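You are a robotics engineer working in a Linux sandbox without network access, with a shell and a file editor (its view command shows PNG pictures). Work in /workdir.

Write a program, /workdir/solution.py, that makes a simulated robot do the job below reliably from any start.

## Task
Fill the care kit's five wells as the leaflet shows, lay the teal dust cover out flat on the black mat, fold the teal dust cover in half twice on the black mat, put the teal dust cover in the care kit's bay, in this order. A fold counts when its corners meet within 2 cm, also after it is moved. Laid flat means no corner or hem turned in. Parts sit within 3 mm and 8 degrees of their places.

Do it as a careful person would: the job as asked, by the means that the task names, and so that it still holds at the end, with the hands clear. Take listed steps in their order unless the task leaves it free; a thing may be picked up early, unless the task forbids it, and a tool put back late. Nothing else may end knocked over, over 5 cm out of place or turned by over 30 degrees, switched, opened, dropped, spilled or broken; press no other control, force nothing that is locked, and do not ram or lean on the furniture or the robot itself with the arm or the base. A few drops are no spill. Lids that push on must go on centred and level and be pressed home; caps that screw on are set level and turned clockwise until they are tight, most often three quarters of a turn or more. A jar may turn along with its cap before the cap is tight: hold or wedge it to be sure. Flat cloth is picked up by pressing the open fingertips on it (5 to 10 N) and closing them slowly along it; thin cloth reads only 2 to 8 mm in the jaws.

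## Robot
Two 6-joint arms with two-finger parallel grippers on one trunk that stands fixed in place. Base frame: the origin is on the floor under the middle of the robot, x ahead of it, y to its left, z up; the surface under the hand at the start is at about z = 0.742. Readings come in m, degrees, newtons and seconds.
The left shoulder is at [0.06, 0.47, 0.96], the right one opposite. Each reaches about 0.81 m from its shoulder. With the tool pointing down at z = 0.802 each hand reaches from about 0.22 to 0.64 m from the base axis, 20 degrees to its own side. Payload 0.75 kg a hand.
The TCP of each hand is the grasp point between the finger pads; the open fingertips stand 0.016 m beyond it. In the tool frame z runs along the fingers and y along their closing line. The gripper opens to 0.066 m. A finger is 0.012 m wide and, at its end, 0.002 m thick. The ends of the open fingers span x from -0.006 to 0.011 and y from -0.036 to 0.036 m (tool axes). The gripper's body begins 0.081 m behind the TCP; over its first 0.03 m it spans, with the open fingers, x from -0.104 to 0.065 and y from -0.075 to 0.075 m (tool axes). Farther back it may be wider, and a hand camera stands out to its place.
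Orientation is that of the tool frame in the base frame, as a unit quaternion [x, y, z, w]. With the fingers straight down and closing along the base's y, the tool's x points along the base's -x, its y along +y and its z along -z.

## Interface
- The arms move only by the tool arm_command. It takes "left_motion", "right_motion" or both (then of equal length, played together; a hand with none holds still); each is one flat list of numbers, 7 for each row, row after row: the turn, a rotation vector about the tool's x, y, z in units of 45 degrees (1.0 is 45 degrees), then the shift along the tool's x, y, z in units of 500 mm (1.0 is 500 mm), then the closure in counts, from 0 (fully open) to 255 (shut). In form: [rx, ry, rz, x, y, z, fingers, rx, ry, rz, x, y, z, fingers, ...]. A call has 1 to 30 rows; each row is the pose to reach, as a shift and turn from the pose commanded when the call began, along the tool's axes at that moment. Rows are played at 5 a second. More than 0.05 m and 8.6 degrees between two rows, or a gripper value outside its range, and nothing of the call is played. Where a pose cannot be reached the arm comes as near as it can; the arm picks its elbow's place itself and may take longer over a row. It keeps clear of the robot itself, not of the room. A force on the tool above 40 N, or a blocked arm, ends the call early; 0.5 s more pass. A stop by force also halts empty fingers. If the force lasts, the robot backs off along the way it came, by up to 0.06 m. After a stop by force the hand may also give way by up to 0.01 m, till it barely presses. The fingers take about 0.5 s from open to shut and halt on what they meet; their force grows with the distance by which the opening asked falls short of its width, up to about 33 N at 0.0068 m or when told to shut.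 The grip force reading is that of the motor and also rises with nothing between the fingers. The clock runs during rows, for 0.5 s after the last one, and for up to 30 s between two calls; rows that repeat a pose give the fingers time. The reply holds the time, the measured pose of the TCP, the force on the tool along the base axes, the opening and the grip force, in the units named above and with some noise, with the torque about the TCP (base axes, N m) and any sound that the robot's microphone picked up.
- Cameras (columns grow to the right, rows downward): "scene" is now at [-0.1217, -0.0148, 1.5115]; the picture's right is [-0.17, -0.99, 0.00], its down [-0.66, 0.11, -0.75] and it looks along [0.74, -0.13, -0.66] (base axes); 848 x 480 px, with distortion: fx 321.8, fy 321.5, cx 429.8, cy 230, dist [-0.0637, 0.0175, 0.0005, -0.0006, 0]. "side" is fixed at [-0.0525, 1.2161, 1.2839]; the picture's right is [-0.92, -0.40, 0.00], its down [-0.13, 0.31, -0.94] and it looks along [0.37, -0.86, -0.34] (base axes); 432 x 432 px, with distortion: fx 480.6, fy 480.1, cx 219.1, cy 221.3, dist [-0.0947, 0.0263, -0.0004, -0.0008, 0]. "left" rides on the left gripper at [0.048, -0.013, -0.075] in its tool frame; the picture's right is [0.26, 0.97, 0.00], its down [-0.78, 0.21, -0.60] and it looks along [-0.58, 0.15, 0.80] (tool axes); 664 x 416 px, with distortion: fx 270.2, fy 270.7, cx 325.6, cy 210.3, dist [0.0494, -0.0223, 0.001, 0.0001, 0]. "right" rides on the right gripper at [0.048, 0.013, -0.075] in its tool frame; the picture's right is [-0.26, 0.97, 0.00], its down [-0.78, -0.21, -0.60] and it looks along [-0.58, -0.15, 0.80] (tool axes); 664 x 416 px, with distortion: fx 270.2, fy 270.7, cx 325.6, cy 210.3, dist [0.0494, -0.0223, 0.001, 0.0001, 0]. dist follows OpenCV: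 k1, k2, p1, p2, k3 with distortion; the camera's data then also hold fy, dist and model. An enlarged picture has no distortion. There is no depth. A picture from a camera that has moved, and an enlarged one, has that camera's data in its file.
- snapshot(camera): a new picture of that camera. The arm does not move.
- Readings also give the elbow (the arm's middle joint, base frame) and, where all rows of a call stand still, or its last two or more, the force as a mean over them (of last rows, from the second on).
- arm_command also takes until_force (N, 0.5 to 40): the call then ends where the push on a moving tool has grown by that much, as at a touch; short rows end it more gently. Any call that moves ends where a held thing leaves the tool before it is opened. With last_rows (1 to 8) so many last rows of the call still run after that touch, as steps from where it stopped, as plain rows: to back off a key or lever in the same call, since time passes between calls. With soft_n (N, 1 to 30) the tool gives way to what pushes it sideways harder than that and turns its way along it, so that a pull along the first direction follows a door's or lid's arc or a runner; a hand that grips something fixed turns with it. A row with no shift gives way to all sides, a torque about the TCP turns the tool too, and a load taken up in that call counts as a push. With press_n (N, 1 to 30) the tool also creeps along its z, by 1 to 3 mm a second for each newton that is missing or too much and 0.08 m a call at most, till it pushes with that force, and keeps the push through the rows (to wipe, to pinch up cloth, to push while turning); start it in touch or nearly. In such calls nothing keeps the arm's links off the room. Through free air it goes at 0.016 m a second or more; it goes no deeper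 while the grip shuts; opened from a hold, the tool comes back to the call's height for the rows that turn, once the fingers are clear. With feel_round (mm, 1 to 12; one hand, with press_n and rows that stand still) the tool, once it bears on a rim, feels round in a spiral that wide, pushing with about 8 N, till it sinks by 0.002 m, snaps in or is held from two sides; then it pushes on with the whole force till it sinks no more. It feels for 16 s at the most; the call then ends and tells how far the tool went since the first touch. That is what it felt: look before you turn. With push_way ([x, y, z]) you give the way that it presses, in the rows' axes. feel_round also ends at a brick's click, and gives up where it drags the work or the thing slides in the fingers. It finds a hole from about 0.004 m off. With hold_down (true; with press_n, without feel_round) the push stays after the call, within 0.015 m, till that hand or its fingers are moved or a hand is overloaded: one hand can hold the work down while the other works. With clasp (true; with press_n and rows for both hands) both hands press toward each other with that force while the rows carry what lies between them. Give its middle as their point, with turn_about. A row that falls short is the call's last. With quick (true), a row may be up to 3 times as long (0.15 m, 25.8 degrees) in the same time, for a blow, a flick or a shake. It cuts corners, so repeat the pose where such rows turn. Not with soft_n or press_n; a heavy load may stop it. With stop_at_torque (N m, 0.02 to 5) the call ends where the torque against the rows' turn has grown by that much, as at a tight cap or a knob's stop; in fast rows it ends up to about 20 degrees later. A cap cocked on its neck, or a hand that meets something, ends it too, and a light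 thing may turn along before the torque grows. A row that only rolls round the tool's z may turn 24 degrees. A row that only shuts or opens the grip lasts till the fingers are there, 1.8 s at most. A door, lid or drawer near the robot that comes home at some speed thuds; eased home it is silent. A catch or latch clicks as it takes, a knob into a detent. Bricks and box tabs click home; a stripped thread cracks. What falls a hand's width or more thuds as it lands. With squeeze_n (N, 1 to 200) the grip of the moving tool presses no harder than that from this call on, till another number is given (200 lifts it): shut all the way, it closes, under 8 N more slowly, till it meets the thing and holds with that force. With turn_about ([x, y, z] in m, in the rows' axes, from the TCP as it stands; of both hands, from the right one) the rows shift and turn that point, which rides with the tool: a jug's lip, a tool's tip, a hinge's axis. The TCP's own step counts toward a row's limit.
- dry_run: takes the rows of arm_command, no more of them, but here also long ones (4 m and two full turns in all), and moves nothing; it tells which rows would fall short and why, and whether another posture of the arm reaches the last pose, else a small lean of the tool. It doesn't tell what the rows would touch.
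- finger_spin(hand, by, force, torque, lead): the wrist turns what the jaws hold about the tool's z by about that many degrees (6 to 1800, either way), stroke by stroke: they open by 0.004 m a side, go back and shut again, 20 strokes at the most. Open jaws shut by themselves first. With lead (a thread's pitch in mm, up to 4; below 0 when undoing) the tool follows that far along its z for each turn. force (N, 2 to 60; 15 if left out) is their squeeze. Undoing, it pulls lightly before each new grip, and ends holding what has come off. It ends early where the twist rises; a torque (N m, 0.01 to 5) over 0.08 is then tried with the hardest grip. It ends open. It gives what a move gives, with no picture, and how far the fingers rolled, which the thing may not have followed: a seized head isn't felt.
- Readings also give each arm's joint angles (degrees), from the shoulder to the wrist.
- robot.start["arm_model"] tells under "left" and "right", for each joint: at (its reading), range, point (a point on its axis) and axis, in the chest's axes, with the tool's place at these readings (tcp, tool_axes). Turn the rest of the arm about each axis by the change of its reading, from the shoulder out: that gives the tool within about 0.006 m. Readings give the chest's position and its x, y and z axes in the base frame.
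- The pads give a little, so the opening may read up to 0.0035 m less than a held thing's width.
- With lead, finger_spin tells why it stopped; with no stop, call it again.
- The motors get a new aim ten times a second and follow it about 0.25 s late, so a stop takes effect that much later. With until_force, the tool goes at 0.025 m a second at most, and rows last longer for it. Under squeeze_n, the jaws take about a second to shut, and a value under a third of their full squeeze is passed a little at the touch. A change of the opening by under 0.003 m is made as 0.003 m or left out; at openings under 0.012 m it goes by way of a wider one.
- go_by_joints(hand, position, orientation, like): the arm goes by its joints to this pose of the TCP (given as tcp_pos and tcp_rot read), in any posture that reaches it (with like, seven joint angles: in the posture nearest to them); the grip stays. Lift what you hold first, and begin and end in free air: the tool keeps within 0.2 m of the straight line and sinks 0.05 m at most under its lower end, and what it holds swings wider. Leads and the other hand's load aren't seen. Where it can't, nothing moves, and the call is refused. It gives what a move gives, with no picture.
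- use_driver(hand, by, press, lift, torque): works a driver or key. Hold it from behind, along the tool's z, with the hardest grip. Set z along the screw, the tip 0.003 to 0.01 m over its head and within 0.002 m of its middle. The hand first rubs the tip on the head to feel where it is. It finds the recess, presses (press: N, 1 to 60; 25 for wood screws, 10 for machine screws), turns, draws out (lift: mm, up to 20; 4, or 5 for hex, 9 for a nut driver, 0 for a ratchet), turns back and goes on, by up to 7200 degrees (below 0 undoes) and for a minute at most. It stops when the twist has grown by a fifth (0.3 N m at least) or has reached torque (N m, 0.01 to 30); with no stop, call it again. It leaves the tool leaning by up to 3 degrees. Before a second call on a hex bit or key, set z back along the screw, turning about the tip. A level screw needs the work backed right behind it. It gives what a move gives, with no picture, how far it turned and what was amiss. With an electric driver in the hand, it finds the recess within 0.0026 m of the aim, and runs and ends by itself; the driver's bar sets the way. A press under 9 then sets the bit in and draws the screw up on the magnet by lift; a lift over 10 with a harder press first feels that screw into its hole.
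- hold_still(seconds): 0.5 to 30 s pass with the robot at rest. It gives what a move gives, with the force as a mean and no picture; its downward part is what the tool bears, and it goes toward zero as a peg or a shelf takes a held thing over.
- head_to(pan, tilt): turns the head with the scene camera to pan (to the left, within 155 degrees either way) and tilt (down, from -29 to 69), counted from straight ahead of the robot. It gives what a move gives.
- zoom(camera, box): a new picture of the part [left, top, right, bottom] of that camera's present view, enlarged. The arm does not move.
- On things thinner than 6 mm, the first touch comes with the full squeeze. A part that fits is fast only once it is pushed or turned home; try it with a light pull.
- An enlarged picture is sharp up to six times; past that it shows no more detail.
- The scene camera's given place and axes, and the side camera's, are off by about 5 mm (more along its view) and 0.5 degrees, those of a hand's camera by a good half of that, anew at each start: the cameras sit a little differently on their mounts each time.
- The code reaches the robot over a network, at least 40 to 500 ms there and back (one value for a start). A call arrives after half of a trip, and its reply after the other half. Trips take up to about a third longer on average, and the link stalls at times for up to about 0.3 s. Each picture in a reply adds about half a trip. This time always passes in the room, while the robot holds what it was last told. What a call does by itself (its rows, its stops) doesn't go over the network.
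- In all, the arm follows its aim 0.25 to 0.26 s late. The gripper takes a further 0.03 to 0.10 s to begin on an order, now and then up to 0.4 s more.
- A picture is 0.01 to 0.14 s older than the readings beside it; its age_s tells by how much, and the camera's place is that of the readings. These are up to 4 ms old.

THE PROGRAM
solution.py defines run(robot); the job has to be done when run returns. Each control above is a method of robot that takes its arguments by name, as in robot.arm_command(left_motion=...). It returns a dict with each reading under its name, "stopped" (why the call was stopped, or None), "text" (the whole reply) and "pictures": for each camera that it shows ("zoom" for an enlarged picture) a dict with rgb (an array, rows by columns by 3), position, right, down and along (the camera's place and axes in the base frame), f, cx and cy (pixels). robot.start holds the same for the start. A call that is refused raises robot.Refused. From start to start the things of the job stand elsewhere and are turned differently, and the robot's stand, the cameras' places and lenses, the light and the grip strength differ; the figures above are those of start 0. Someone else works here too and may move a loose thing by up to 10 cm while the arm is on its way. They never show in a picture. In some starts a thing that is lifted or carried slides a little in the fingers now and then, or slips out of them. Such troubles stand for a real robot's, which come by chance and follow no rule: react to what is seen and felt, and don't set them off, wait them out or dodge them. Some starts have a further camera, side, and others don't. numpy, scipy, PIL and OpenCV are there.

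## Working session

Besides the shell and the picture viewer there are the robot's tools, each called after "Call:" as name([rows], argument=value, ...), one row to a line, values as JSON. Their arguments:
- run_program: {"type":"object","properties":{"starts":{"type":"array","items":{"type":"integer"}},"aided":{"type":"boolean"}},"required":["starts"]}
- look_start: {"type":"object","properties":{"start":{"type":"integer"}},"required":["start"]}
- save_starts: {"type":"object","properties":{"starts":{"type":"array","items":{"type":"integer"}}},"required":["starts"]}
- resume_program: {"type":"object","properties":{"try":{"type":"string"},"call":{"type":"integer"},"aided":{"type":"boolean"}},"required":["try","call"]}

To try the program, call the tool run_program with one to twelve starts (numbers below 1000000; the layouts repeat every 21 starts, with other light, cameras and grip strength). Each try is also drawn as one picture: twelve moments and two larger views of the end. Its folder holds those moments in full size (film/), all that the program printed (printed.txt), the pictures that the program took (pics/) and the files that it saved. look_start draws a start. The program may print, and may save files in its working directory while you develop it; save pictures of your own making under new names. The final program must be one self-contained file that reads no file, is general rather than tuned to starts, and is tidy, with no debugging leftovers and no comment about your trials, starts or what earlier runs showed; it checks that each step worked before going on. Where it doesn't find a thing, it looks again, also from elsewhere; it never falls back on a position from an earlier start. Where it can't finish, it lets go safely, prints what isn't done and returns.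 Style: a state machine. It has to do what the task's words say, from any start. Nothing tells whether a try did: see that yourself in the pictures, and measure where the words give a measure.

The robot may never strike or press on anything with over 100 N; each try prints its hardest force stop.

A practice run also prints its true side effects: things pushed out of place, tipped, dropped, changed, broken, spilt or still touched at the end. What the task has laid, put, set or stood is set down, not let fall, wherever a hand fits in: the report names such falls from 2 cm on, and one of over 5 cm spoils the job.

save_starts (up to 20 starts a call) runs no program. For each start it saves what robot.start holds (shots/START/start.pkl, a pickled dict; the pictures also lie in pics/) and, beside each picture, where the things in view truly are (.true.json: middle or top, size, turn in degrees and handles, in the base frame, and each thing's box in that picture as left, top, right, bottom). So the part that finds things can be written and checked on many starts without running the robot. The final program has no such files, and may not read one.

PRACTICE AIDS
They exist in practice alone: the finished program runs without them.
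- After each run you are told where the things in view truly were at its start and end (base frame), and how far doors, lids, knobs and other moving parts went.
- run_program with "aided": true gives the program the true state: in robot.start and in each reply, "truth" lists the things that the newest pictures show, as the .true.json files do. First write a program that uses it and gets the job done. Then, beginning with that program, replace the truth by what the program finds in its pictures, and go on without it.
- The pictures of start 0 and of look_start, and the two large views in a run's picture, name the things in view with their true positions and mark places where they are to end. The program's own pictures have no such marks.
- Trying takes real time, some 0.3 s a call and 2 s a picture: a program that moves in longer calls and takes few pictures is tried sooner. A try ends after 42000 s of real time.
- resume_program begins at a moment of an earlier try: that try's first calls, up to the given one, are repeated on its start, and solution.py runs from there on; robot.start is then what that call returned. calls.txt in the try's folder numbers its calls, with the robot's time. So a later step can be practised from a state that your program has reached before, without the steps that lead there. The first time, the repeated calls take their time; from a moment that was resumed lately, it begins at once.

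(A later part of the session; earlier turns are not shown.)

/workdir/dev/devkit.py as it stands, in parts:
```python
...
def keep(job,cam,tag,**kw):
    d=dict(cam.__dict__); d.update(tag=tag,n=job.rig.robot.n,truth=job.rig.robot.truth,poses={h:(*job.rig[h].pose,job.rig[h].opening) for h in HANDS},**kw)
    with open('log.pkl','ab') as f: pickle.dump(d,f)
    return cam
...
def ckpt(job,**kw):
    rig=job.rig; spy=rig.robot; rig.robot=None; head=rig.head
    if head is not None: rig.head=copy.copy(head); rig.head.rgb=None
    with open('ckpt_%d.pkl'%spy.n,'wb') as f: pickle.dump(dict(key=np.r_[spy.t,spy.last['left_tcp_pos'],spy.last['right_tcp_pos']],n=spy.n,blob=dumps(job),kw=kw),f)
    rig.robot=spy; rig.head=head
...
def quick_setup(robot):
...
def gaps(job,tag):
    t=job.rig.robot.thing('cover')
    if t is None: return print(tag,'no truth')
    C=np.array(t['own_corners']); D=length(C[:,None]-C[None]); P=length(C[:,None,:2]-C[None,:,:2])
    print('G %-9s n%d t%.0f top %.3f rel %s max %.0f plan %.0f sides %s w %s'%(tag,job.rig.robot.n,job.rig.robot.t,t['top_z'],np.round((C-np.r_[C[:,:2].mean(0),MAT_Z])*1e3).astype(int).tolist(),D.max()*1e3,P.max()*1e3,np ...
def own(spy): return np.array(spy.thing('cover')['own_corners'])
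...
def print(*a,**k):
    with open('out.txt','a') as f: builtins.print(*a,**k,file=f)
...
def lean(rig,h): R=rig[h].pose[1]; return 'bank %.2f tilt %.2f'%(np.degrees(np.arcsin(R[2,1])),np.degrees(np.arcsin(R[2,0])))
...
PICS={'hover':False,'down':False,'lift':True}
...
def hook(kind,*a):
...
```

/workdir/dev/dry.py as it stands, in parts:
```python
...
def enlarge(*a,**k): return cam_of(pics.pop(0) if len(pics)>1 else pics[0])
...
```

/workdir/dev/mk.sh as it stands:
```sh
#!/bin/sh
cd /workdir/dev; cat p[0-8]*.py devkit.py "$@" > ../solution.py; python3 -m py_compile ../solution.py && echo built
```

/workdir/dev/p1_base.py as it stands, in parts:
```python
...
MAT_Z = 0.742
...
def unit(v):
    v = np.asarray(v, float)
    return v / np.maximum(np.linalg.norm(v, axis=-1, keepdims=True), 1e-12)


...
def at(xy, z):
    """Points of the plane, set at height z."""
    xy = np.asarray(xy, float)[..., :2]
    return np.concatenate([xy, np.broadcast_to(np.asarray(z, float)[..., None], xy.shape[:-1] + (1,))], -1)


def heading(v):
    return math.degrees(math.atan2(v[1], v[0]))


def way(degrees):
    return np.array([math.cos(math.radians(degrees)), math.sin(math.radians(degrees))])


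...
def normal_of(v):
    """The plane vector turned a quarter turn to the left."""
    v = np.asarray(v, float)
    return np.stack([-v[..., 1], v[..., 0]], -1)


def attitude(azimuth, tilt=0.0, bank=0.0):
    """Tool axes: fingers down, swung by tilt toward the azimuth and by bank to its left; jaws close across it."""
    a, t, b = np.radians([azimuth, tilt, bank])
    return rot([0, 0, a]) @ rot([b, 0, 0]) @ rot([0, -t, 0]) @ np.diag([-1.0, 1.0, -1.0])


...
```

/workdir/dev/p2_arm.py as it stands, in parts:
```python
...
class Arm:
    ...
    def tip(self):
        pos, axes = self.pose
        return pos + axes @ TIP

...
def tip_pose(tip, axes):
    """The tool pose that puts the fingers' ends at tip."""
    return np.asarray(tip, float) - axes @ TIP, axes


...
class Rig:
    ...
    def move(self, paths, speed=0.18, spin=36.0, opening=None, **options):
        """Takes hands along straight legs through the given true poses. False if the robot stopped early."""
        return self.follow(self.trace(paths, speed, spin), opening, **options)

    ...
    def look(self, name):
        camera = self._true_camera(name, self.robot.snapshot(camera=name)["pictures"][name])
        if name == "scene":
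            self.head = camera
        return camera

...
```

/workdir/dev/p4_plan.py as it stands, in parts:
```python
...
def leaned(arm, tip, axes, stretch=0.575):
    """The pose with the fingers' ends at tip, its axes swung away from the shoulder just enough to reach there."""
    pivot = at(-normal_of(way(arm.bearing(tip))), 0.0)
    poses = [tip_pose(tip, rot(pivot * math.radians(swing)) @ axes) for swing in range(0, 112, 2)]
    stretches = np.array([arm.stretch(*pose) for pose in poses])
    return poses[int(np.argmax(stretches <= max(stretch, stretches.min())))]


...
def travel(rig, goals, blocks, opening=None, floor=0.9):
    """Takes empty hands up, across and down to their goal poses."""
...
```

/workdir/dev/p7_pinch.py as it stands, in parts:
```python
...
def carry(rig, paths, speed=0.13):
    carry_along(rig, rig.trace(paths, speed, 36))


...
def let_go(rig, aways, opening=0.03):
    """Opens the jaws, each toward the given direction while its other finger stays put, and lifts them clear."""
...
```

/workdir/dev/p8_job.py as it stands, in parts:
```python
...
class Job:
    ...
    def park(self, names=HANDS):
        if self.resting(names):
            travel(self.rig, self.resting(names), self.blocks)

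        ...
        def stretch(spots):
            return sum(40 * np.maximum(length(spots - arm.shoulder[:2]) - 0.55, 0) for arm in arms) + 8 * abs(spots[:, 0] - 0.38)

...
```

View /workdir/pics/a.png

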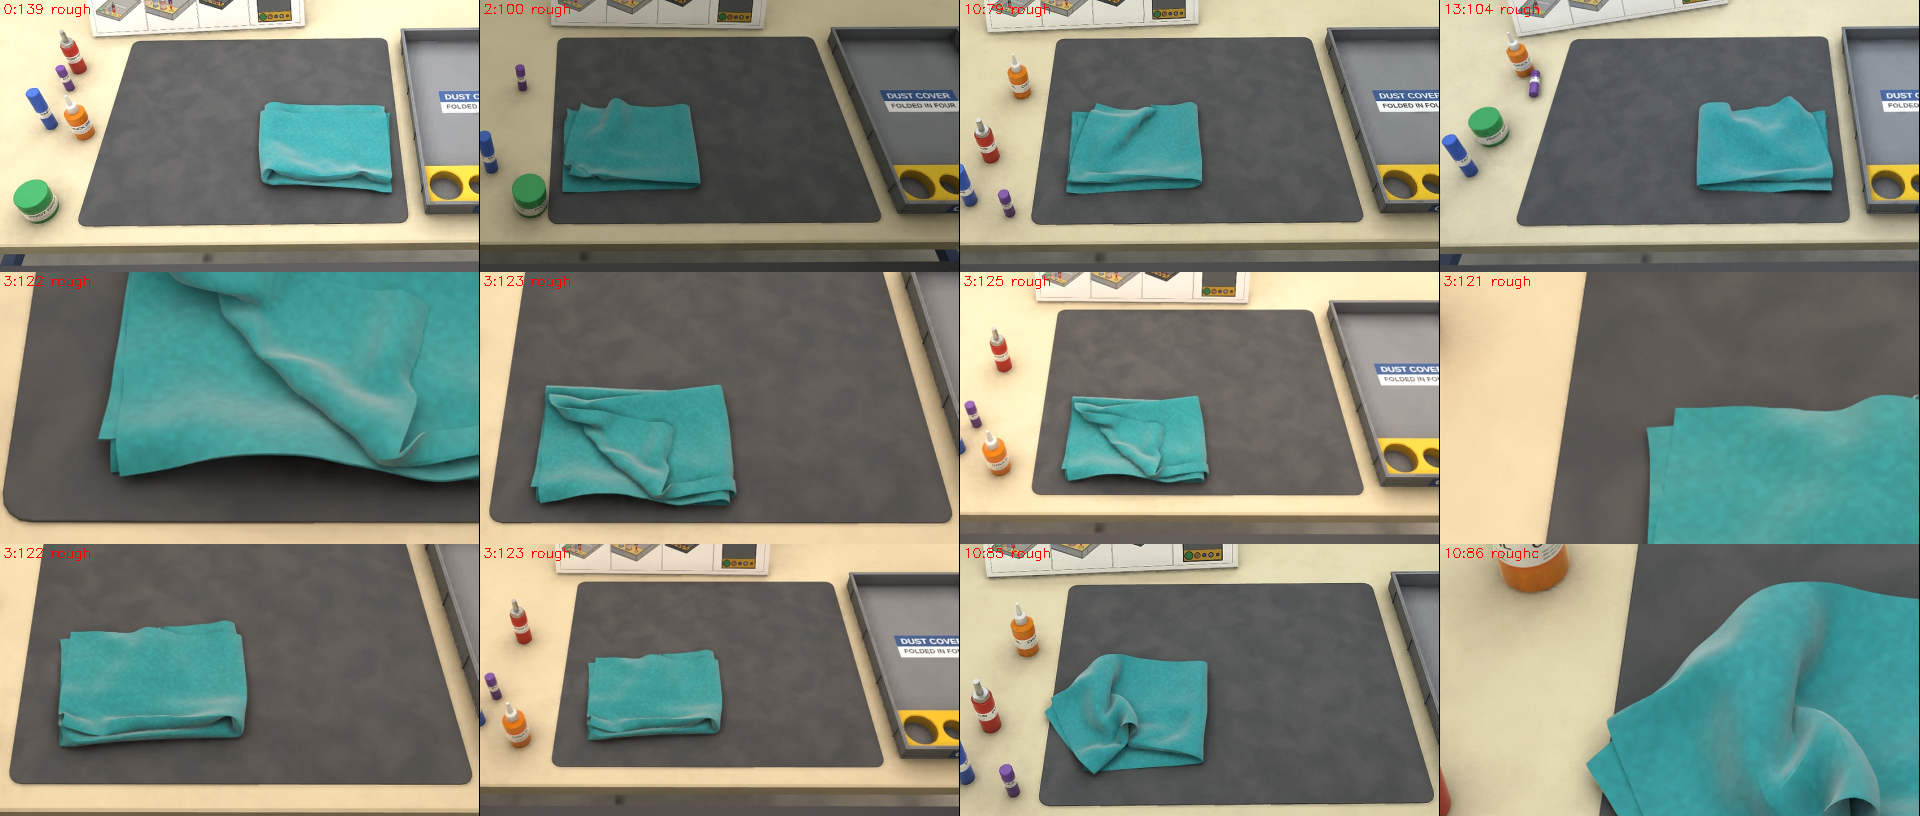

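```bash
cd /workdir; cd dev; cat p7_pinch.py; cat p4_plan.py
```

```text
# ---------------------------------------------------------------- handling the cloth

STIFFNESS = np.array([340.0, 340.0, 340.0, 100.0, 100.0, 100.0])  # N m a radian, for each joint
PRESS = 7.0
LAYER = 0.002


class Slip(Trouble):
    """What a hand held has left it."""


class Pinch:
    """Where and how a hand pinches cloth.

    layers counts the cloth under the finger on the tool's -y and +y side; still is the side (-1 or 1) whose
    finger stays put while the other sweeps, or 0 if both move.
    """

    def __init__(self, point, azimuth, tilt, opening, layers, still=0, cost=0.0):
        self.point, self.azimuth, self.tilt, self.opening = np.array(point[:2], float), azimuth, tilt, opening
        self.layers, self.still, self.cost = layers, still, cost
        self.base = MAT_Z

    def pose(self, rise=0.0, opening=None):
        """The tool's pose once the jaws have closed to this opening."""
        opening = max(self.opening if opening is None else opening, 2 * LAYER * max(*self.layers, 1))
        low, high = (max(LAYER * count - 0.001, 0.0006) for count in self.layers)
        bank = float(np.clip((high - low) / opening, -0.12, 0.12))
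        centre = self.point + self.still * way(self.azimuth + 90) * (self.opening - opening) / 2
        level = (low + high) / 2 + self.still * (high - low - bank * opening) / 2
        level += 0.005 * abs(math.sin(math.radians(self.tilt)))
        return tip_pose(at(centre, self.base + level + rise), attitude(self.azimuth, self.tilt, math.degrees(bank)))

    def shut(self):
        """Where the fingers meet."""
        return self.point + self.still * way(self.azimuth + 90) * self.opening / 2


def azimuth_of(axes):
    return heading(axes[:, 1]) - 90


def upright(arm, tip, azimuth):
    """The pose with the fingers' ends at tip, as upright as the reach and as near the azimuth as the wrist allows."""
    bearing = arm.bearing(tip)
    return leaned(arm, np.asarray(tip, float), attitude(bearing + np.clip(wrap(azimuth - bearing), -120, 120)))


def pinch_options(arm, point, jaw_way, opening, layers, still, blocks, cost=0.0):
    """The ways, best first, in which the arm can pinch with jaws that close along jaw_way."""
    options = []
    for flip in (1, -1):
        azimuth = jaw_way - 90 * flip
        swing = wrap(azimuth - arm.bearing(point))
        for tilt in (-40, -34, -28, -20, -10, 0, 10, 20, 28, 34, 40) if abs(swing) < 145 else ():
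            plan = Pinch(point, azimuth, tilt, opening, layers[::flip], still * flip)
            stretch = [arm.stretch(*plan.pose(0.0, width)) for width in (opening, 0.0)]
            plan.cost = cost + (tilt / 25) ** 2 + (swing / 80) ** 2 + max(0, max(stretch) - 0.57) * 80
            if min(stretch) > 0.24 and max(stretch) < 0.588:
                options.append(plan)
    for plan in sorted(options, key=lambda plan: plan.cost):
        if hand_gap(plan.pose(), opening, blocks) > 0.005:
            q = arm.posture(*plan.pose())
            if q is not None and abs(q[5]) < 2.6 and q[4] > 0.3 and forearm_gap(arm, q, blocks) > 0.01:
                yield plan


def plan_pinch(arm, outline, spot, jaw_way, blocks, weight=1.0):
    """The best way for this arm to pinch the cloth at the spot, with jaws closing about along jaw_way; or None."""
    plans = []
    for off in sorted(range(-60, 61, 10), key=abs):
        cost = weight * (off / 20) ** 2
        if all(cost < plan.cost for plan in plans):
            point, opening = outline.bite(spot, jaw_way + off, 0.056)
            layers = (outline.inside(point + np.outer([-1, 1], way(jaw_way + off)) * opening / 2) > 0).astype(int)
            plans += itertools.islice(pinch_options(arm, point, jaw_way + off, opening, layers, layers[1] - layers[0],
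                                                    blocks, cost), 1)
    return min(plans, key=lambda plan: plan.cost, default=None)


def plan_tip_pinch(arm, outline, tip, blocks):
    """A pinch astride a pointed tip, or across the edge of a blunt one."""
    pointed = tip.angle < 118
    spot = tip.point + tip.inward * (0.022 if tip.angle < 85 else 0.016)
    return plan_pinch(arm, outline, spot, heading(tip.inward) + 90 * pointed, blocks, weight=1.0 if pointed else 0.3)


def holds(arm):
    return arm.grip > 250 and arm.opening > 0.0003


def pressed(rig, postures, openings, forces):
    """Rows that follow the postures while the jaws change and the fingertips press down with these forces."""
    tracks = {}
    for name, track in postures.items():
        tracks[name] = rig.aims(name, track, openings.get(name))
        for row, q, force in zip(tracks[name], track[1:], np.linspace(*forces, len(track))[1:]):
            pos, _, points, ways = rig[name].chain(q)
            row[:6] -= force * Arm.jacobian(pos, points, ways)[2] / STIFFNESS
    return tracks


def touch_down(rig, poses, force):
    """Lowers the fingertips to these poses and presses; returns the postures at which they touch."""
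    descent = rig.trace({name: [pose] for name, pose in poses.items()}, 0.035, 36)
    tracks = pressed(rig, descent, {}, (0.0, 0.0))
    for name, track in tracks.items():
        pos, _, points, ways = rig[name].chain(descent[name][-1])
        track.append(track[-1] - np.r_[force * Arm.jacobian(pos, points, ways)[2] / STIFFNESS, 0])
    rig.send(tracks)
    return {name: track[-1] for name, track in descent.items()}


def dab(rig, spots, blocks=None, layers=1):
    """Presses cloth flat at these spots with shut fingers; without blocks, the hands go straight there."""
    def poses(rise):
        return {name: upright(rig[name], at(spot, MAT_Z + rise), rig[name].bearing(spot)) for name, spot in spots.items()}

    above = {name: [pose] for name, pose in poses(0.04).items()}
    if blocks is None:
        rig.move(above, opening=0.0)
    else:
        travel(rig, poses(0.04), blocks, 0.0)
    touch_down(rig, poses(0.001 + layers * LAYER), 5.0)
    rig.move(above, 0.08)


def pinch(rig, plans, blocks):
    """Presses the open fingertips down, closes them slowly and lifts a little; returns the hands that hold cloth."""
    travel(rig, {name: plan.pose(0.035) for name, plan in plans.items()}, blocks,
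           {name: plan.opening for name, plan in plans.items()})
    return pinch_here(rig, plans)


def pinch_here(rig, plans):
    hook("hover", rig, plans)
    postures = {name: [q] for name, q in touch_down(rig, {name: plan.pose() for name, plan in plans.items()}, PRESS).items()}
    hook("down", rig, plans)
    for share in np.linspace(1, 0, 17)[1:]:
        for name, plan in plans.items():
            q = rig[name].solve(*plan.pose(0.0, share * plan.opening), postures[name][-1])
            postures[name].append(postures[name][-1] if q is None else q)
    tracks = pressed(rig, postures, dict.fromkeys(plans, 0.0), (PRESS, 0.7 * PRESS))
    while tracks and not rig.send(tracks):
        done = max(int(min(np.interp(-rig[name].opening, [-plan.opening, 0], [0, 16]) for name, plan in plans.items())),
                   20 - len(next(iter(tracks.values()))))
        tracks = {name: track[done - 16:] for name, track in tracks.items()} if done < 16 else None
    hook("shut", rig, plans)
    rig.jaws(plans, 0.0)
    for _ in range(3):
        if rig.move({name: [plan.pose(0.035, 0.0)] for name, plan in plans.items()}, speed=0.05, opening=0.0):
            break
    hook("lift", rig, plans)
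    return [name for name in plans if holds(rig[name])]


def carry_along(rig, postures):
    """Moves hands that hold something, and goes on after a stop as long as they still hold it."""
    for _ in range(4):
        arrived = rig.follow(postures)
        if not all(holds(rig[name]) for name in postures):
            raise Slip("the load slipped out of the fingers")
        if arrived:
            return
        done = int(np.argmin(sum(length(np.array(track) - rig[name].q) for name, track in postures.items())))
        postures = {name: [rig[name].q] + track[min(done + 1, len(track) - 1):] for name, track in postures.items()}
    raise Trouble(f"the hand keeps being stopped: {rig.stopped}")


def carry(rig, paths, speed=0.13):
    carry_along(rig, rig.trace(paths, speed, 36))


def held_path(rig, pinches, steps, floors=None):
    """Poses that carry what these pinches hold, taut and as one piece, through steps of (place, rise, turn).

    floors gives the least rise for a hand that has to stay higher.
    """
    poses = {name: plan.pose(0.0, 0.0) for name, plan in pinches.items()}
    tips = {name: pos + axes @ TIP for name, (pos, axes) in poses.items()}
    middle, paths = np.mean(list(tips.values()), 0), {}
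    for name, (_, axes) in poses.items():
        offset = tips[name] - middle + 0.0013 * unit(tips[name] - middle)
        turns = [rot(UP * math.radians(turn)) for *_, turn in steps]
        floor = (floors or {}).get(name, 0.0)
        paths[name] = [leaned(rig[name], at(place, middle[2] + max(rise, floor)) + turn @ offset, turn @ axes, 0.585)
                       for (place, rise, _), turn in zip(steps, turns)]
    return paths


def let_go(rig, aways, opening=0.03):
    """Opens the jaws, each toward the given direction while its other finger stays put, and lifts them clear."""
    starts = {}
    for name, away in aways.items():
        axes = rig[name].pose[1]
        shift = axes[:, 1] * float(np.clip(3 * (at(away, 0.0) @ axes[:, 1]), -1, 1)) * opening / 2
        starts[name] = rig[name].tip + at(shift, max(shift[2], 0.0) + 0.001), axes
    rig.move({name: [leaned(rig[name], tip, axes, 0.588)] for name, (tip, axes) in starts.items()}, 0.02, opening=opening)
    rig.move({name: [leaned(rig[name], tip + at(aways[name] * out, up), axes, 0.588) for out, up in ((0.004, 0.025), (0.01, 0.06))]
              for name, (tip, axes) in starts.items()}, speed=0.08, opening=opening)

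# ---------------------------------------------------------------- keeping clear of things

def box_points(low, high, step=0.025):
    """Points on the faces of a box."""
    axes = [np.linspace(a, b, max(2, round((b - a) / step) + 1)) for a, b in zip(low, high)]
    points = np.stack(np.meshgrid(*axes), -1).reshape(-1, 3)
    return points[(np.isclose(points, low) | np.isclose(points, high)).any(1)]


HAND_BOXES = np.array([[[-0.104, -0.075, -0.13], [0.065, 0.075, -0.081]],  # gripper body
                       [[0.034, -0.028, -0.09], [0.063, 0.028, -0.06]],  # hand camera
                       [[-0.04, -0.04, -0.24], [0.04, 0.04, -0.13]]])  # wrist
BODY_POINTS = np.vstack([box_points(*box) for box in HAND_BOXES])


def finger_points(opening):
    depth = np.array([0.0, 0.008, 0.018, 0.03, 0.045, 0.06, 0.08])
    return np.vstack([np.c_[TIP[0] + sx * (0.006 + 0.2 * depth),
                            sy * (opening / 2 + outer * (0.003 + 0.4 * depth)), TIP[2] - depth]
                      for sx in (-1, 0, 1) for sy in (-1, 1) for outer in (0, 1)])


class Block:
    """Something that stands on the table: a rounded rectangle in plan, up to a height."""

    def __init__(self, centre, top, radius=0.0, half=(0.0, 0.0), turn=0.0):
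        self.centre, self.top, self.radius, self.half = np.array(centre[:2], float), top, radius, np.array(half, float)
        self.axes = np.array([way(turn), way(turn + 90)])

    def aside(self, xy):
        """Distance in plan."""
        return length(np.maximum(abs((xy[..., :2] - self.centre) @ self.axes.T) - self.half, 0)) - self.radius

    def gap(self, points):
        aside, above = self.aside(points), points[..., 2] - self.top
        return np.hypot(np.maximum(aside, 0), np.maximum(above, 0)) + np.minimum(np.maximum(aside, above), 0)


class Heap(Block):
    """Crumpled cloth, within its silhouette."""

    def __init__(self, outline):
        super().__init__(outline.centre, MAT_Z + 0.075)
        self.outline = outline

    def aside(self, xy):
        return np.maximum(-self.outline.inside(xy), length(xy[..., :2] - self.centre) - 0.25)


def least_gap(blocks, points):
    return min((float(block.gap(points).min()) for block in blocks), default=1.0)


def hand_gap(pose, opening, blocks):
    """The least distance from the hand to the blocks, and from all of it but the fingers to the mat."""
    body = pose[0] + BODY_POINTS @ pose[1].T
    fingers = pose[0] + finger_points(opening) @ pose[1].T
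    return min(body[:, 2].min() - MAT_Z, least_gap(blocks, np.vstack([body, fingers])))


def forearm_gap(arm, q, blocks):
    points = arm.true_chain(q)[2]
    line = np.linspace(points[2], points[4], 8)
    return min(line[:, 2].min() - MAT_Z, least_gap(blocks, line)) - 0.045


def between_hands(first, second, opening=0.03):
    """The least distance between two hands."""
    if length(first[0] - second[0]) > 0.55:
        return 0.1
    gaps = []
    for one, two in ((first, second), (second, first)):
        local = (one[0] + np.vstack([BODY_POINTS, finger_points(opening)]) @ one[1].T - two[0]) @ two[1]
        for low, high in HAND_BOXES:
            gaps.append(length(np.maximum(np.maximum(low - local, local - high), 0)).min())
    return min(min(gaps), length(first[0] - second[0]) - opening - 0.02)


def leaned(arm, tip, axes, stretch=0.575):
    """The pose with the fingers' ends at tip, its axes swung away from the shoulder just enough to reach there."""
    pivot = at(-normal_of(way(arm.bearing(tip))), 0.0)
    poses = [tip_pose(tip, rot(pivot * math.radians(swing)) @ axes) for swing in range(0, 112, 2)]
    stretches = np.array([arm.stretch(*pose) for pose in poses])
    return poses[int(np.argmax(stretches <= max(stretch, stretches.min())))]


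def lifted(arm, pose, z):
    """The pose, raised to at least this height of the fingers' ends."""
    tip = pose[0] + pose[1] @ TIP
    return leaned(arm, at(tip, z), pose[1], max(0.585, arm.stretch(*pose))) if tip[2] < z else pose


def route(rig, goals, blocks, floors, load=None):
    """Postures that take hands up, across at the lowest clear one of these heights, and down to their goal poses.

    load holds the points, in the tool's frame, of what a hand carries.
    """
    best = None
    for floor in floors:
        try:
            rise = rig.trace({name: [lifted(rig[name], rig[name].pose, floor)] for name in goals}, 0.2, 38)
            above = {name: rig[name].posture(*lifted(rig[name], goal, floor)) for name, goal in goals.items()}
            if any(q is None for q in above.values()):
                continue
            descent = rig.trace({name: [goal] for name, goal in goals.items()}, 0.18, 38, above)
        except Trouble:
            continue
        rows = 1 + int(max(np.max(abs(above[name] - rise[name][-1]) / np.radians([4.5, 5, 7, 8, 8, 8])) for name in goals))
        across = {name: np.linspace(rise[name][-1], above[name], rows + 1) for name in goals}
        gap = 1.0
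        for k in range(rows + 1):
            poses = {name: rig[name].true_chain(across[name][k] if name in goals else rig[name].q)[:2] for name in HANDS}
            gap = min([gap, between_hands(*poses.values())] + [hand_gap(poses[name], 0.05, blocks) for name in goals])
            for name in goals if load is not None else ():
                points = poses[name][0] + load @ poses[name][1].T
                gap = min(gap, least_gap(blocks, points), points[:, 2].min() - MAT_Z)
        if best is None or gap > best[0]:
            best = gap, {name: rise[name][:-1] + list(across[name]) + descent[name][1:] for name in goals}
        if gap > 0.018:
            break
    if best is None or best[0] < 0.005:
        raise Trouble("there is no clear way for the hand")
    return best[1]


def travel(rig, goals, blocks, opening=None, floor=0.9):
    """Takes empty hands up, across and down to their goal poses."""
    for name in goals:
        arm = rig[name]
        if arm.adrift:
            rig.move({name: [lifted(arm, arm.pose, floor)]})
            rig.jump(name, arm.q)
    postures = route(rig, goals, blocks, (floor, floor + 0.07, floor + 0.15))
    if not rig.follow(postures, opening):
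        raise Trouble(f"the hand was stopped on its way: {rig.stopped}")
    rig.arrive(postures)
```

```bash
cd /workdir/dev; cat p2_arm.py; cat dry.py; cat exp27.py | head -60
```

```text
# ---------------------------------------------------------------- arms

JOINTS = [0, 1, 3, 4, 5, 6]
WRIST_BACK = 0.2  # from the TCP back to the wrist
ELBOW_STRAIGHT = math.radians(11)


class Arm:
    """Kinematics of one arm, as its motors read it and as it truly stands.

    The fit holds: six joint offsets, a turn and a shift of the arm's foot, a turn and a shift of the
    hand camera on its mount, and the flex of elbow and wrist under the arm's weight.
    """

    FIT_MEAN = np.r_[np.zeros(18), -0.001, -0.002]
    FIT_SPREAD = np.r_[[0.02, 0.01, 0.01, 0.06, 0.02, 0.02], [0.008] * 3, [0.008] * 3, [0.004] * 3, [0.002] * 3,
                       0.0005, 0.001]

    def __init__(self, name, start):
        model, chest = start["arm_model"][name], np.array(start["chest position"], float)
        frame = np.array(start["chest axes"], float).T
        self.name = name
        self.zero = np.radians(np.array(model["at"], float)[JOINTS])
        self.limits = np.radians(np.array(model["range"], float)[JOINTS])
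        self.points = np.array(model["point"], float)[JOINTS] @ frame.T + chest
        self.axes = unit(np.array(model["axis"], float)[JOINTS]) @ frame.T
        self.tcp = frame @ model["tcp"] + chest
        self.tool = Rotation.from_matrix(frame @ np.array(model["tool_axes"], float).T).as_matrix()
        self.shoulder = self.points[1]
        self.fit = self.FIT_MEAN.copy()
        self.grip = 0.0
        self.read(start)
        self.aim, self.adrift = self.q.copy(), True

    def read(self, reply):
        rough = np.radians(np.array(reply[self.name + "_joint angles"], float)[JOINTS])
        self.read_pos = np.array(reply[self.name + "_tcp_pos"], float)
        pos, axes, points, ways = self.chain(rough)
        shift = self.jacobian(pos, points, ways)[:3]
        self.q = rough + shift.T @ np.linalg.solve(shift @ shift.T + 1e-3 * np.eye(3), self.read_pos - pos)
        self.read_axes = self.chain(self.q)[1]
        self.opening = reply[self.name + "_width"]
        self.force = np.array(reply[self.name + "_wrist_force"], float)

    def chain(self, q):
        """Tool pose, joint places and joint axes for the joint angles q."""
        turn, shift = np.eye(3), np.zeros(3)
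        points, ways = np.empty((6, 3)), np.empty((6, 3))
        for j in range(6):
            points[j], ways[j] = turn @ self.points[j] + shift, turn @ self.axes[j]
            turn = turn @ rot(self.axes[j] * (q[j] - self.zero[j]))
            shift = points[j] - turn @ self.points[j]
        return turn @ self.tcp + shift, turn @ self.tool, points, ways

    @staticmethod
    def jacobian(pos, points, ways):
        return np.vstack([cross(ways, pos - points).T, ways.T])

    @staticmethod
    def load(pos, points, ways):
        """Rough torque of the arm's own weight on each joint."""
        middles = np.array([points[1] + points[2], points[2] + points[4], points[4] + pos]) / 2
        carried = np.array([[1, 1, 1], [1, 1, 1], [0, 1, 1], [0, 0, 1], [0, 0, 1], [0, 0, 1]]) * [7.8, 7.8, 8.8]
        lever = carried @ middles - carried.sum(1)[:, None] * points
        return lever[:, 0] * ways[:, 1] - lever[:, 1] * ways[:, 0]

    def true_chain(self, q, fit=None):
        fit = self.fit if fit is None else fit
        pos, _, points, ways = self.chain(q)
        flex = self.load(pos, points, ways) * [0, 0, fit[18], 0, fit[19], 0]
        pos, axes, points, ways = self.chain(q + fit[:6] + flex)
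        turn = rot(fit[6:9])
        shift = self.shoulder + fit[9:12] - turn @ self.shoulder
        return turn @ pos + shift, turn @ axes, points @ turn.T + shift, ways @ turn.T

    @property
    def pose(self):
        return self.true_chain(self.q)[:2]

    @property
    def tip(self):
        pos, axes = self.pose
        return pos + axes @ TIP

    def camera_pose(self, q, mount, fit=None):
        """True pose of the hand camera, whose stated place in the tool frame is mount."""
        fit = self.fit if fit is None else fit
        pos, axes = self.true_chain(q, fit)[:2]
        return axes @ rot(fit[12:15]) @ mount[0], pos + axes @ (mount[1] + fit[15:18])

    def solve(self, pos, axes, q):
        """Joint readings, near q, at which the tool truly has this pose; None where it is out of reach."""
        q = np.array(q, float)
        for _ in range(25):
            now, now_axes, points, ways = self.true_chain(q)
            error = np.r_[pos - now, cv2.Rodrigues(axes @ now_axes.T)[0].ravel()]
            if abs(error).max() < 5e-5:
                free = (q > self.limits[:, 0] + 0.05).all() and (q < self.limits[:, 1] - 0.05).all()
                return q if free and q[2] > ELBOW_STRAIGHT + 0.15 else None
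            jac = self.jacobian(now, points, ways)
            step = np.linalg.solve(jac.T @ jac + 1e-6 * np.eye(6), jac.T @ error)
            q += step * min(1.0, 0.4 / abs(step).max())
        return None

    def stretch(self, pos, axes):
        """Distance from the shoulder to the wrist, with a surcharge for a low wrist; beyond 0.59 it is out of reach."""
        wrist = pos - WRIST_BACK * axes[:, 2] - self.shoulder
        return length(wrist) + 0.27 * max(-wrist[2], 0.0)

    def bearing(self, pos):
        return heading(np.asarray(pos)[:2] - self.shoulder[:2])

    def guess(self, pos, axes):
        """Joint angles near the pose, with the elbow up and the forearm not rolled."""
        side, wrist = SIDE[self.name], pos - WRIST_BACK * axes[:, 2] - self.shoulder
        bearing = heading(wrist)
        half = math.acos(min(length(wrist) / 0.606, 0.99))
        rise = math.atan2(wrist[2], length(wrist[:2]))
        lift, bend = math.pi / 2 - rise - half - ELBOW_STRAIGHT, 2 * half + ELBOW_STRAIGHT
        tilt = math.atan2(axes[:2, 2] @ way(bearing), -axes[2, 2])
        roll = wrap(heading(axes[:2, 1]) - 90 - bearing)
        return np.array([-side * math.radians(bearing), lift, bend, 0.0, math.pi - lift - bend - tilt,
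                         side * math.radians(roll)])

    def posture(self, pos, axes):
        """Joint readings for the pose, or None."""
        if not 0.2 < self.stretch(pos, axes) < 0.6:
            return None
        return self.solve(pos, axes, self.guess(pos, axes))

    def play(self, q):
        """How far each joint sags beyond its aim, and how far friction lets it trail."""
        pos, _, points, ways = self.chain(q)
        load = self.load(pos, points, ways)
        sag = np.array([0, 0.18 * load[1], 0.1 * load[2], 0, 0, 0])
        trail = np.array([0.16, 0.35 + 0.1 * abs(load[1]), 0.45, 0.22, 0.25, 0.25])
        return np.radians(sag), np.radians(trail)


def tip_pose(tip, axes):
    """The tool pose that puts the fingers' ends at tip."""
    return np.asarray(tip, float) - axes @ TIP, axes


def blend(start, goal, share):
    """The pose part of the way between two poses."""
    return start[0] + (goal[0] - start[0]) * share, start[1] @ rot(rotvec(start[1].T @ goal[1]) * share)


def counts(opening):
    return float(np.clip(255 * (1 - opening / FULL_OPENING), 0, 255))


class Rig:
    """The robot's controls, in true coordinates and with the joints' sag and friction made up for."""

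    def __init__(self, robot):
        self.robot = robot
        self.arms = {name: Arm(name, robot.start) for name in HANDS}
        self.stopped = None
        self.head_turn, self.head_shift = np.eye(3), np.zeros(3)
        self.head = None

    def __getitem__(self, name):
        return self.arms[name]

    def note(self, reply):
        for arm in self.arms.values():
            arm.read(reply)
        self.stopped = reply["stopped"]
        return reply

    def wait(self, seconds):
        self.note(self.robot.hold_still(seconds=seconds))

    def jump(self, name, q):
        """Goes to a posture by the joints, in free air; after it the arm's aim is known exactly."""
        arm = self[name]
        aim = q - arm.play(q)[0]
        pos, axes = arm.chain(aim)[:2]
        like = np.insert(np.degrees(aim), 2, 0.0)
        self.note(self.robot.go_by_joints(hand=name, position=pos.tolist(), like=like.tolist(),
                                          orientation=Rotation.from_matrix(axes).as_quat().tolist()))
        arm.aim, arm.adrift = aim, False

    def arrive(self, postures):
        """Checks, in free air, that the hands have come to the ends of these tracks, and sets them right if not."""
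        for name, track in postures.items():
            arm, limit = self[name], self[name].play(track[-1])[1] + 0.028
            if (abs(arm.q - track[-1]) > limit).any():
                hook("astray", self, name, track[-1])
                self.jump(name, track[-1])
                if (abs(arm.q - track[-1]) > 1.5 * limit).any():
                    raise Trouble(f"the {name} hand is held up on its way")

    def send(self, tracks, **options):
        """Plays rows of joint aims and a grip, one list for each hand. False if the robot stopped early."""
        rows = {name: [np.r_[self[name].aim, self[name].grip]] for name in tracks}
        for k in range(len(next(iter(tracks.values())))):
            parts = 1
            for name, track in tracks.items():
                before, after = self[name].chain(rows[name][-1]), self[name].chain(track[k])
                turn = math.degrees(length(rotvec(before[1].T @ after[1])))
                parts = max(parts, math.ceil(length(after[0] - before[0]) / 0.048), math.ceil(turn / 8.3))
            for name, track in tracks.items():
                rows[name] += list(np.linspace(rows[name][-1], track[k], parts + 1)[1:])
        total = len(next(iter(rows.values()))) - 1
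        size = math.ceil(total / math.ceil(total / 30))
        for first in range(1, total + 1, size):
            motions = {}
            for name, track in rows.items():
                arm = self[name]
                origin, frame = arm.chain(arm.aim)[:2]
                motions[name + "_motion"] = flat = []
                for row in track[first:first + size]:
                    pos, axes = arm.chain(row)[:2]
                    flat += np.r_[np.degrees(rotvec(frame.T @ axes)) / 45, (pos - origin) @ frame / 0.5, row[6]].tolist()
            self.note(self.robot.arm_command(**motions, **options))
            for name, track in rows.items():
                arm, last = self[name], track[first:first + size][-1]
                arm.aim, arm.grip = last[:6], last[6]
                if self.stopped:
                    arm.aim, arm.adrift = arm.q - arm.play(arm.q)[0], True
            if self.stopped:
                return False
        return True

    def trace(self, paths, speed, spin, begin=None):
        """Joint readings, row by row, that take each hand along its path of poses; the hands keep in step."""
        postures = {name: [begin[name] if begin else self[name].q] for name in paths}
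        now = {name: self[name].true_chain(postures[name][0])[:2] for name in paths}
        legs = len(next(iter(paths.values())))
        spans = []
        for leg in range(legs):
            span = 1e-6
            for name, path in paths.items():
                start, goal = path[leg - 1] if leg else now[name], path[leg]
                span = max(span, length(goal[0] - start[0]) / speed,
                           math.degrees(length(rotvec(start[1].T @ goal[1]))) / spin)
            spans.append(span)
        times = np.r_[0, np.cumsum(spans)]
        for moment in np.linspace(0, times[-1], max(1, math.ceil(times[-1] / 0.2)) + 1)[1:]:
            leg = min(int(np.searchsorted(times, moment)) - 1, legs - 1)
            for name, path in paths.items():
                pose = blend(path[leg - 1] if leg else now[name], path[leg], (moment - times[leg]) / spans[leg])
                q = self[name].solve(*pose, postures[name][-1])
                if q is None:
                    raise Trouble(f"the {name} hand cannot reach {np.round(pose[0], 3)}")
                postures[name].append(q)
        return postures

    def aims(self, name, postures, opening=None):
        """Rows that lead each joint by as much as it will trail."""
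        arm, rows = self[name], []
        grips = np.linspace(arm.grip, arm.grip if opening is None else counts(opening), len(postures))[1:]
        for before, q, closure in zip(postures, postures[1:], grips):
            sag, trail = arm.play(q)
            rows.append(np.r_[q - sag + trail * np.clip((q - before) / 0.0008, -1, 1), closure])
        return rows

    def move(self, paths, speed=0.18, spin=36.0, opening=None, **options):
        """Takes hands along straight legs through the given true poses. False if the robot stopped early."""
        return self.follow(self.trace(paths, speed, spin), opening, **options)

    def follow(self, postures, opening=None, **options):
        openings = opening if isinstance(opening, dict) else dict.fromkeys(postures, opening)
        return self.send({name: self.aims(name, track, openings[name]) for name, track in postures.items()}, **options)

    def creep(self, name, goal, rows=1):
        """Rows to a near goal that lead each joint by as much as it trails now, if it goes on the same way."""
        arm = self[name]
        q = arm.solve(*goal, arm.q)
        if q is None:
            raise Trouble(f"the {name} hand cannot reach {np.round(goal[0], 3)}")
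        sag, trail = arm.play(arm.q)
        error = q - arm.q
        lead = (arm.aim + sag - arm.q) * np.sign(error)
        lead = np.where(lead > 0.5 * trail, np.minimum(lead, 2 * trail), 0.85 * trail) * np.sign(error)
        return [np.r_[np.where(abs(error) > 0.0006, step - arm.play(step)[0] + lead, arm.aim), arm.grip]
                for step in np.linspace(arm.q, q, rows + 1)[1:]]

    def settle(self, goals, within=0.0008, tries=4):
        """Works off what is left between the hands and their goals, in free air."""
        for _ in range(tries):
            tracks = {name: self.creep(name, (pos, axes)) for name, (pos, axes) in goals.items()
                      if length(self[name].pose[0] - pos) > within or length(rotvec(self[name].pose[1].T @ axes)) > 0.012}
            if not tracks or not self.send(tracks):
                return

    def jaws(self, names, opening, rows=1, **options):
        """Changes the opening over so many rows while the arms hold their aims."""
        tracks = {name: [np.r_[self[name].aim, closure]
                         for closure in np.linspace(self[name].grip, counts(opening), rows + 1)[1:]] for name in names}
        return self.send(tracks, **options)

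    def turn_head(self, pan, tilt):
        self.note(self.robot.head_to(pan=pan, tilt=tilt))
        self.wait(0.5)

    def _true_camera(self, name, picture):
        camera = Camera(picture)
        if name == "scene":
            return camera.placed(camera.axes @ self.head_turn, camera.pos + camera.axes @ self.head_shift)
        arm = self[name]
        camera.mount = arm.read_axes.T @ camera.axes, (camera.pos - arm.read_pos) @ arm.read_axes
        camera.q, camera.opening = arm.q, arm.opening
        camera.axes, camera.pos = arm.camera_pose(arm.q, camera.mount)
        return camera

    def look(self, name):
        camera = self._true_camera(name, self.robot.snapshot(camera=name)["pictures"][name])
        if name == "scene":
            self.head = camera
        return camera

    def enlarge(self, points, margin=6):
        """An enlarged picture from the head camera that holds all these points."""
        pixels = self.head.pixel(points)
        low = np.clip(pixels.min(0) - margin, 0, self.head.size - 21)
        high = np.clip(pixels.max(0) + margin, low + 20, self.head.size - 1)
        reply = self.robot.zoom(camera="scene", box=[int(v) for v in (*low, *high)])
        return self._true_camera("scene", reply["pictures"]["zoom"])

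# dry.py RUN CALL [logrun tag]: plays solution.py's run() on a kinematic stand-in from a checkpoint; pictures come from a log
import sys,pickle,numpy as np,builtins,os,re
os.makedirs('/tmp/dry',exist_ok=True); os.chdir('/tmp/dry')
G={'__name__':'sol'}; exec(compile(open('/workdir/solution.py').read(),'solution.py','exec'),G); globals().update({k:v for k,v in G.items() if k not in('print',) and not k.startswith('__')})
src=open('/workdir/dev/mock.py').read(); exec(src[src.index('class Mock'):src.index('def top_camera')])
run_,call=sys.argv[1:3]; d=pickle.load(open(f'/workdir/runs/{run_}/ckpt_{call}.pkl','rb')); job=G['loads'](d['blob']); job.kw=d['kw']
m=Mock(int(run_.split('start')[1])%21); m.held=float(os.environ.get('HELD',.0035)); job.rig.robot=m; m.truth=None; m.last={h+'_torque':[0,0,0] for h in HANDS}
for h in HANDS: m.A[h]=job.rig[h]; m.q[h]=job.rig[h].q.copy(); m.aim[h]=job.rig[h].aim.copy()
sys.path.insert(0,'/workdir/dev'); import view
pics=[e for a in sys.argv[3:] for e in view.load(a.split(':')[0]) if re.search(a.split(':')[1],'%s#%d'%(e['tag'],e['n']))]
def cam_of(e):
    c=G['Camera'].__new__(G['Camera']); c.__dict__.update(e); return c
def enlarge(*a,**k): return cam_of(pics.pop(0) if len(pics)>1 else pics[0])
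job.rig.enlarge=enlarge; job.rig.look=lambda n:cam_of(pics[0])
G['quick_setup']=lambda r:(m,job,job.rig); G['print']=builtins.print; G['keep']=lambda j,c,*a,**k:c; G['corners_txt']=lambda s:''; G['ckpt']=lambda *a,**k:None; G['status']=lambda *a,**k:None; G['variant']=lambda t:int(os.environ.get('VAR',0))
G['own']=lambda s:np.array(eval(os.environ.get('OWN','np.zeros((4,3))')))
G['gaps']=G['side_pic']=G['wide']=G['peek']=G['shot']=lambda *a,**k:None
G['run'](m)
g=min([hand_gap(job.rig[h].true_chain(r[h])[:2],.03,job.blocks[1:]) for r in m.trace[::2] for h in HANDS]+[1]); b=min([between_hands(*[job.rig[h].true_chain(r[h])[:2] for h in HANDS]) for r in m.trace[::2]]+[1])
print('sim t %.0f calls %d gap %.0f between %.0f minq5 %.2f'%(m.t,m.n,g*1e3,b*1e3,min(abs(r[h][4]) for r in m.trace for h in HANDS)))
print({h:np.degrees(m.q[h]).round() for h in HANDS},{h:m.A[h].pose for h in HANDS})
def peek(job,tag):
    C=own(job.rig.robot); m=C.mean(0); keep(job,job.rig.enlarge(np.vstack([C,m+[.05,.07,.02],m-[.05,.07,0]])),tag); gaps(job,tag)
def wide(job,tag):
    c=job.mat.centre; s=1 if c[1]<0 else -1; keep(job,job.rig.enlarge(np.vstack([at([c+[-.2,-.12*s],c+[-.2,.26*s],c+[.1,.26*s],c+[.1,-.12*s]],MAT_Z),at(c+[.0,.15*s],.93)])),tag); gaps(job,tag)
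def f1(self):
    rig=self.rig; self.park(); cloth=self.see_cloth('inspect'); x,y=self.mat.centre
    turner='left' if y>0 else 'right'
    box, corners, options = cloth.box(), cloth.corners(), {}
    across, along = unit(box[1] - box[0]), unit(box[0] - box[3])
    for name, ends in zip(HANDS, (corners[:2], corners[:1:-1])):
        out = SIDE[name] * along
        hems = [cloth.edge(end - 0.06 * out, sign * across) for end, sign in zip(ends, (-1, 1))]
        middle = cloth.edge(np.mean(hems, 0) + 0.06 * out + F1_BIAS * across, out)
        options[name] = [p for p in pinch_options(self.rig[name], middle - 0.014 * out, heading(across), F1_OPEN, (1, 1), 0, self.blocks) if name!=turner or wrap(p.azimuth)*SIDE[name]>0]
    pinches = self.take_best(options)
    if pinches is None: return False
    gaps(self,'ridge')
    goal = np.array([x - 0.135, np.clip(0.11 * np.sign(y), y - 0.015, y + 0.015)])
    direction,turn,drop,low=way(180),-heading(across),.123,.007; run=drop+.085
    start = np.mean([plan.shut() for plan in pinches.values()], 0)
    carry(rig, held_path(rig, pinches, [(start, 0.1, 0), (goal - run * direction, drop + 0.04, turn)]), 0.1)
    rig.wait(0.6); gaps(self,'hanging')
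    steps = ((run, drop + 0.016), (run - 0.02, drop - 0.005), (run - 0.07, drop - 0.014), (0.078, 0.64 * drop), (0.026, low + 0.028), (0.007, low + 0.006), (0.0, low))
    carry(rig, held_path(rig, pinches, [(goal - back * direction, rise, turn) for back, rise in steps]), 0.08)
    gaps(self,'laid'); self.turner=turner; self.grips={h:rig[h].tip for h in HANDS}
    let_go(rig,{OTHER[turner]:direction},.05); self.park([OTHER[turner]]); gaps(self,'one held')
    ckpt(self,state='jib'); print('CKPT',rig.robot.n); return True
def jib(self,UPS,DOWNS,SPEED=.11,PICS=False,STOW=None):
    rig=self.rig; name=self.turner; arm=rig[name]; side=SIDE[name]
    a,b=self.grips[name][:2],self.grips[OTHER[name]][:2]; O=at((a+b)/2,MAT_Z); L=length(a-b)/2
    ey=at(unit(b-a),0); ex=at(normal_of(ey[:2])*side,0); print('L',L,'O',O)
    def P(x,y,z,yaw,tilt=0,bank=0):
        h=way(yaw); return leaned(arm,O+x*ex+y*L/.2*ey+z*UP,attitude(heading(h[0]*ex+h[1]*ey),tilt,bank*side),.585)
    def show(tag):
        C=own(rig.robot)-O; F=np.array([ex,ey,UP]); print('  %-6s tip'%tag,(F@(arm.tip-O)*1e3).round().astype(int),'corners',(C@F.T*1e3).round().astype(int).tolist())
    carry(rig,{name:[P(*w) for w in UPS]},SPEED); rig.wait(.5); show('above')
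    if PICS: wide(self,'above')
    for part in DOWNS: carry(rig,{name:[P(*w) for w in part]},.07); show('down')
    let_go(rig,{name:-ex[:2]},.045); self.spine=-ey[:2]; self.park(); wide(self,'rough')
    ckpt(self,state='stow'); print('CKPT',rig.robot.n)
    if STOW is not None: stow(self,**STOW)
def stow(self,HEM=0.0,opening=.06,inset=.008,drop=.205,LOW=False):
    rig,cloth=self.rig,self.see_folded(PACKET,'packet')
    middle, out, sides = cloth.rectangle(); out = out * np.sign(out @ self.spine)
    near = middle + out * (sides[1] / 2 - 0.04)
    near = np.mean([cloth.edge(near + way_out * sides[0] / 2, way_out) for way_out in (normal_of(out), -normal_of(out))], 0)
    spot = cloth.edge(near + 0.03 * out+[HEM,0], out)
    options = pinch_options(rig["right"], spot - out * (opening / 2 - inset), heading(out), opening, (4, 0), -1, self.blocks)
    pinches = self.take_best({"right": (plan for plan in options if abs(wrap(plan.azimuth - 20)) < 90)})
    if pinches is None: return
    gaps(self,'scooped'); keep(self,rig.look('right'),'scooped')
    start, turn, bay = pinches["right"].shut(), -heading(out), self.kit.bay
    if LOW:
        x=bay[0]+HEM-.02; y=bay[1]
        carry(rig, held_path(rig, pinches, [(start+.01*out,.07,0),(start+[(x-start[0])*.4,-.07],.11,0),([x,y+.08],.125,0),([x,y],.125,0)]),.08); gaps(self,'over rim'); side_pic(self,'rim')
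        carry(rig, held_path(rig, pinches, [([x,y-.045],.11,0),([x,y-.075],.07,0),([x,y-.085],.03,0),([x,y-.085],.008,0)]),.07); gaps(self,'laid')
        let_go(rig, {"right": np.zeros(2)}, 0.025)
    else:
        bay=bay+[0,HEM]
        carry(rig, held_path(rig, pinches, [(start - 0.04 * out, 0.09, 0), (start - 0.07 * out, drop + 0.05, 0), (start - 0.05 * out, drop + 0.1, 0), (bay + [-0.08, 0.12], drop + 0.1, turn), (bay - [0.11, 0], drop + 0.08, turn), (bay - [0.125, 0], drop + 0.03, turn)]), 0.12)
```

```bash
cd /workdir/dev; cat > exp30.py <<'E'
def wide(job,tag):
    C=own(job.rig.robot); m=C.mean(0); keep(job,job.rig.enlarge(np.vstack([m+[.06,.07,.03],m+[-.2,.07,0],m+[.06,-.25,.03],m+[-.2,-.25,0]])),tag); gaps(job,tag)
LOW=((0.032,-0.83,0.085,-60,0),(0.081,-0.48,0.148,-30,0),(0.116,0.0,0.155,0,0),(0.115,0.48,0.127,30,0),(0.066,0.83,0.078,62,0),(0.021,0.96,0.037,90,0),(0.008,0.985,0.013,95,0))
def turn(self,steps,speed=.085):
    rig,arm=self.rig,self.rig['right']
    start,goal=arm.tip[:2],rig['left'].tip[:2]
    let_go(rig,{'left':way(180)},.05); self.park(['left'])
    middle,along=(start+goal)/2,(goal-start)/2; across=-normal_of(unit(along))
    carry(rig,{'right':[leaned(arm,at(middle+out*across+share*along,MAT_Z+rise),attitude(heading(across)+swing,tilt),.585) for out,share,rise,swing,tilt in steps]},speed)
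    hook('jib',self,middle,across,along)
    let_go(rig,{'right':-across},.045); self.frame=middle,across,unit(along)
    self.park(); wide(self,'rough'); ckpt(self,state='sweep'); print('CKPT',rig.robot.n)
def sweep(self,h,xs=(.11,.115),opening=.05,name='left'):
    rig,arm=self.rig,self.rig[name]; O,ex,ey=self.frame
    def P(x,y,z): return leaned(arm,at(O+x*ex+y*ey,MAT_Z+z),attitude(heading(-ey)),.58)
    def Q(x,y,z):
        for tilt in range(0,70,2):
            p=tip_pose(at(O+x*ex+y*ey,MAT_Z+z),attitude(heading(-ey),tilt))
            if arm.stretch(*p)<.582: return p
        return P(x,y,z)
    travel(rig,{name:Q(xs[0],.03,.06)},self.blocks,opening,.84)
    rig.move({name:[Q(xs[0],.04,h+.004)]},.06)
    rig.move({name:[Q(np.interp(y,[.04,.24],xs),y,h) for y in(.07,.11,.15,.19,.245)]},.05)
    print('tip',arm.tip,lean(rig,name)); rig.move({name:[Q(xs[1],.26,.07)]},.08); self.park(); wide(self,'swept')
def run(robot):
    global JOB
    spy,job,rig=quick_setup(robot); JOB=job; rig.look('scene'); PICS.clear()
    import traceback
    try:
        if job.kw['state']=='fold_twice': turn(job,LOW)
        sweep(job,.014); sweep(job,.010)
    except Exception: print(traceback.format_exc())
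E
./mk.sh exp30.py; python3 dry.py 058_start2 85 '058_start2:packet' 2>&1 | tail -12; grep -n "def attitude" -A8 p1_base.py
```

```text
built
  JIB tip [  8 199  13] corners [[-340, 163, -742], [-340, 163, -742], [-340, 163, -742], [-340, 163, -742]]
CKPT 12
tip [0.4545 0.0832 0.756 ] bank -0.00 tilt 0.00
tip [0.4545 0.0832 0.752 ] bank -0.00 tilt 0.00
sim t 76 calls 24 gap 18 between 100 minq5 0.38
{'left': array([-29., -15., 106.,  -1.,  87.,   1.]), 'right': array([-28., -15., 106.,  -3.,  89.,   2.])} {'left': (array([0.3023, 0.6105, 1.0602]), array([[-0.866 , -0.5   , -0.0009],
       [-0.5   ,  0.866 ,  0.0028],
       [-0.0006,  0.0029, -1.    ]])), 'right': (array([ 0.3029, -0.61  ,  1.0602]), array([[-0.866 ,  0.5   ,  0.0016],
       [ 0.5   ,  0.866 , -0.0004],
       [-0.0016,  0.0005, -1.    ]]))}
77:def attitude(azimuth, tilt=0.0, bank=0.0):
78-    """Tool axes: fingers down, swung by tilt toward the azimuth and by bank to its left; jaws close across it."""
79-    a, t, b = np.radians([azimuth, tilt, bank])
80-    return rot([0, 0, a]) @ rot([b, 0, 0]) @ rot([0, -t, 0]) @ np.diag([-1.0, 1.0, -1.0])
81-
82-
83-class Camera:
84-    """One picture, with its lens and pose."""
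85-
```

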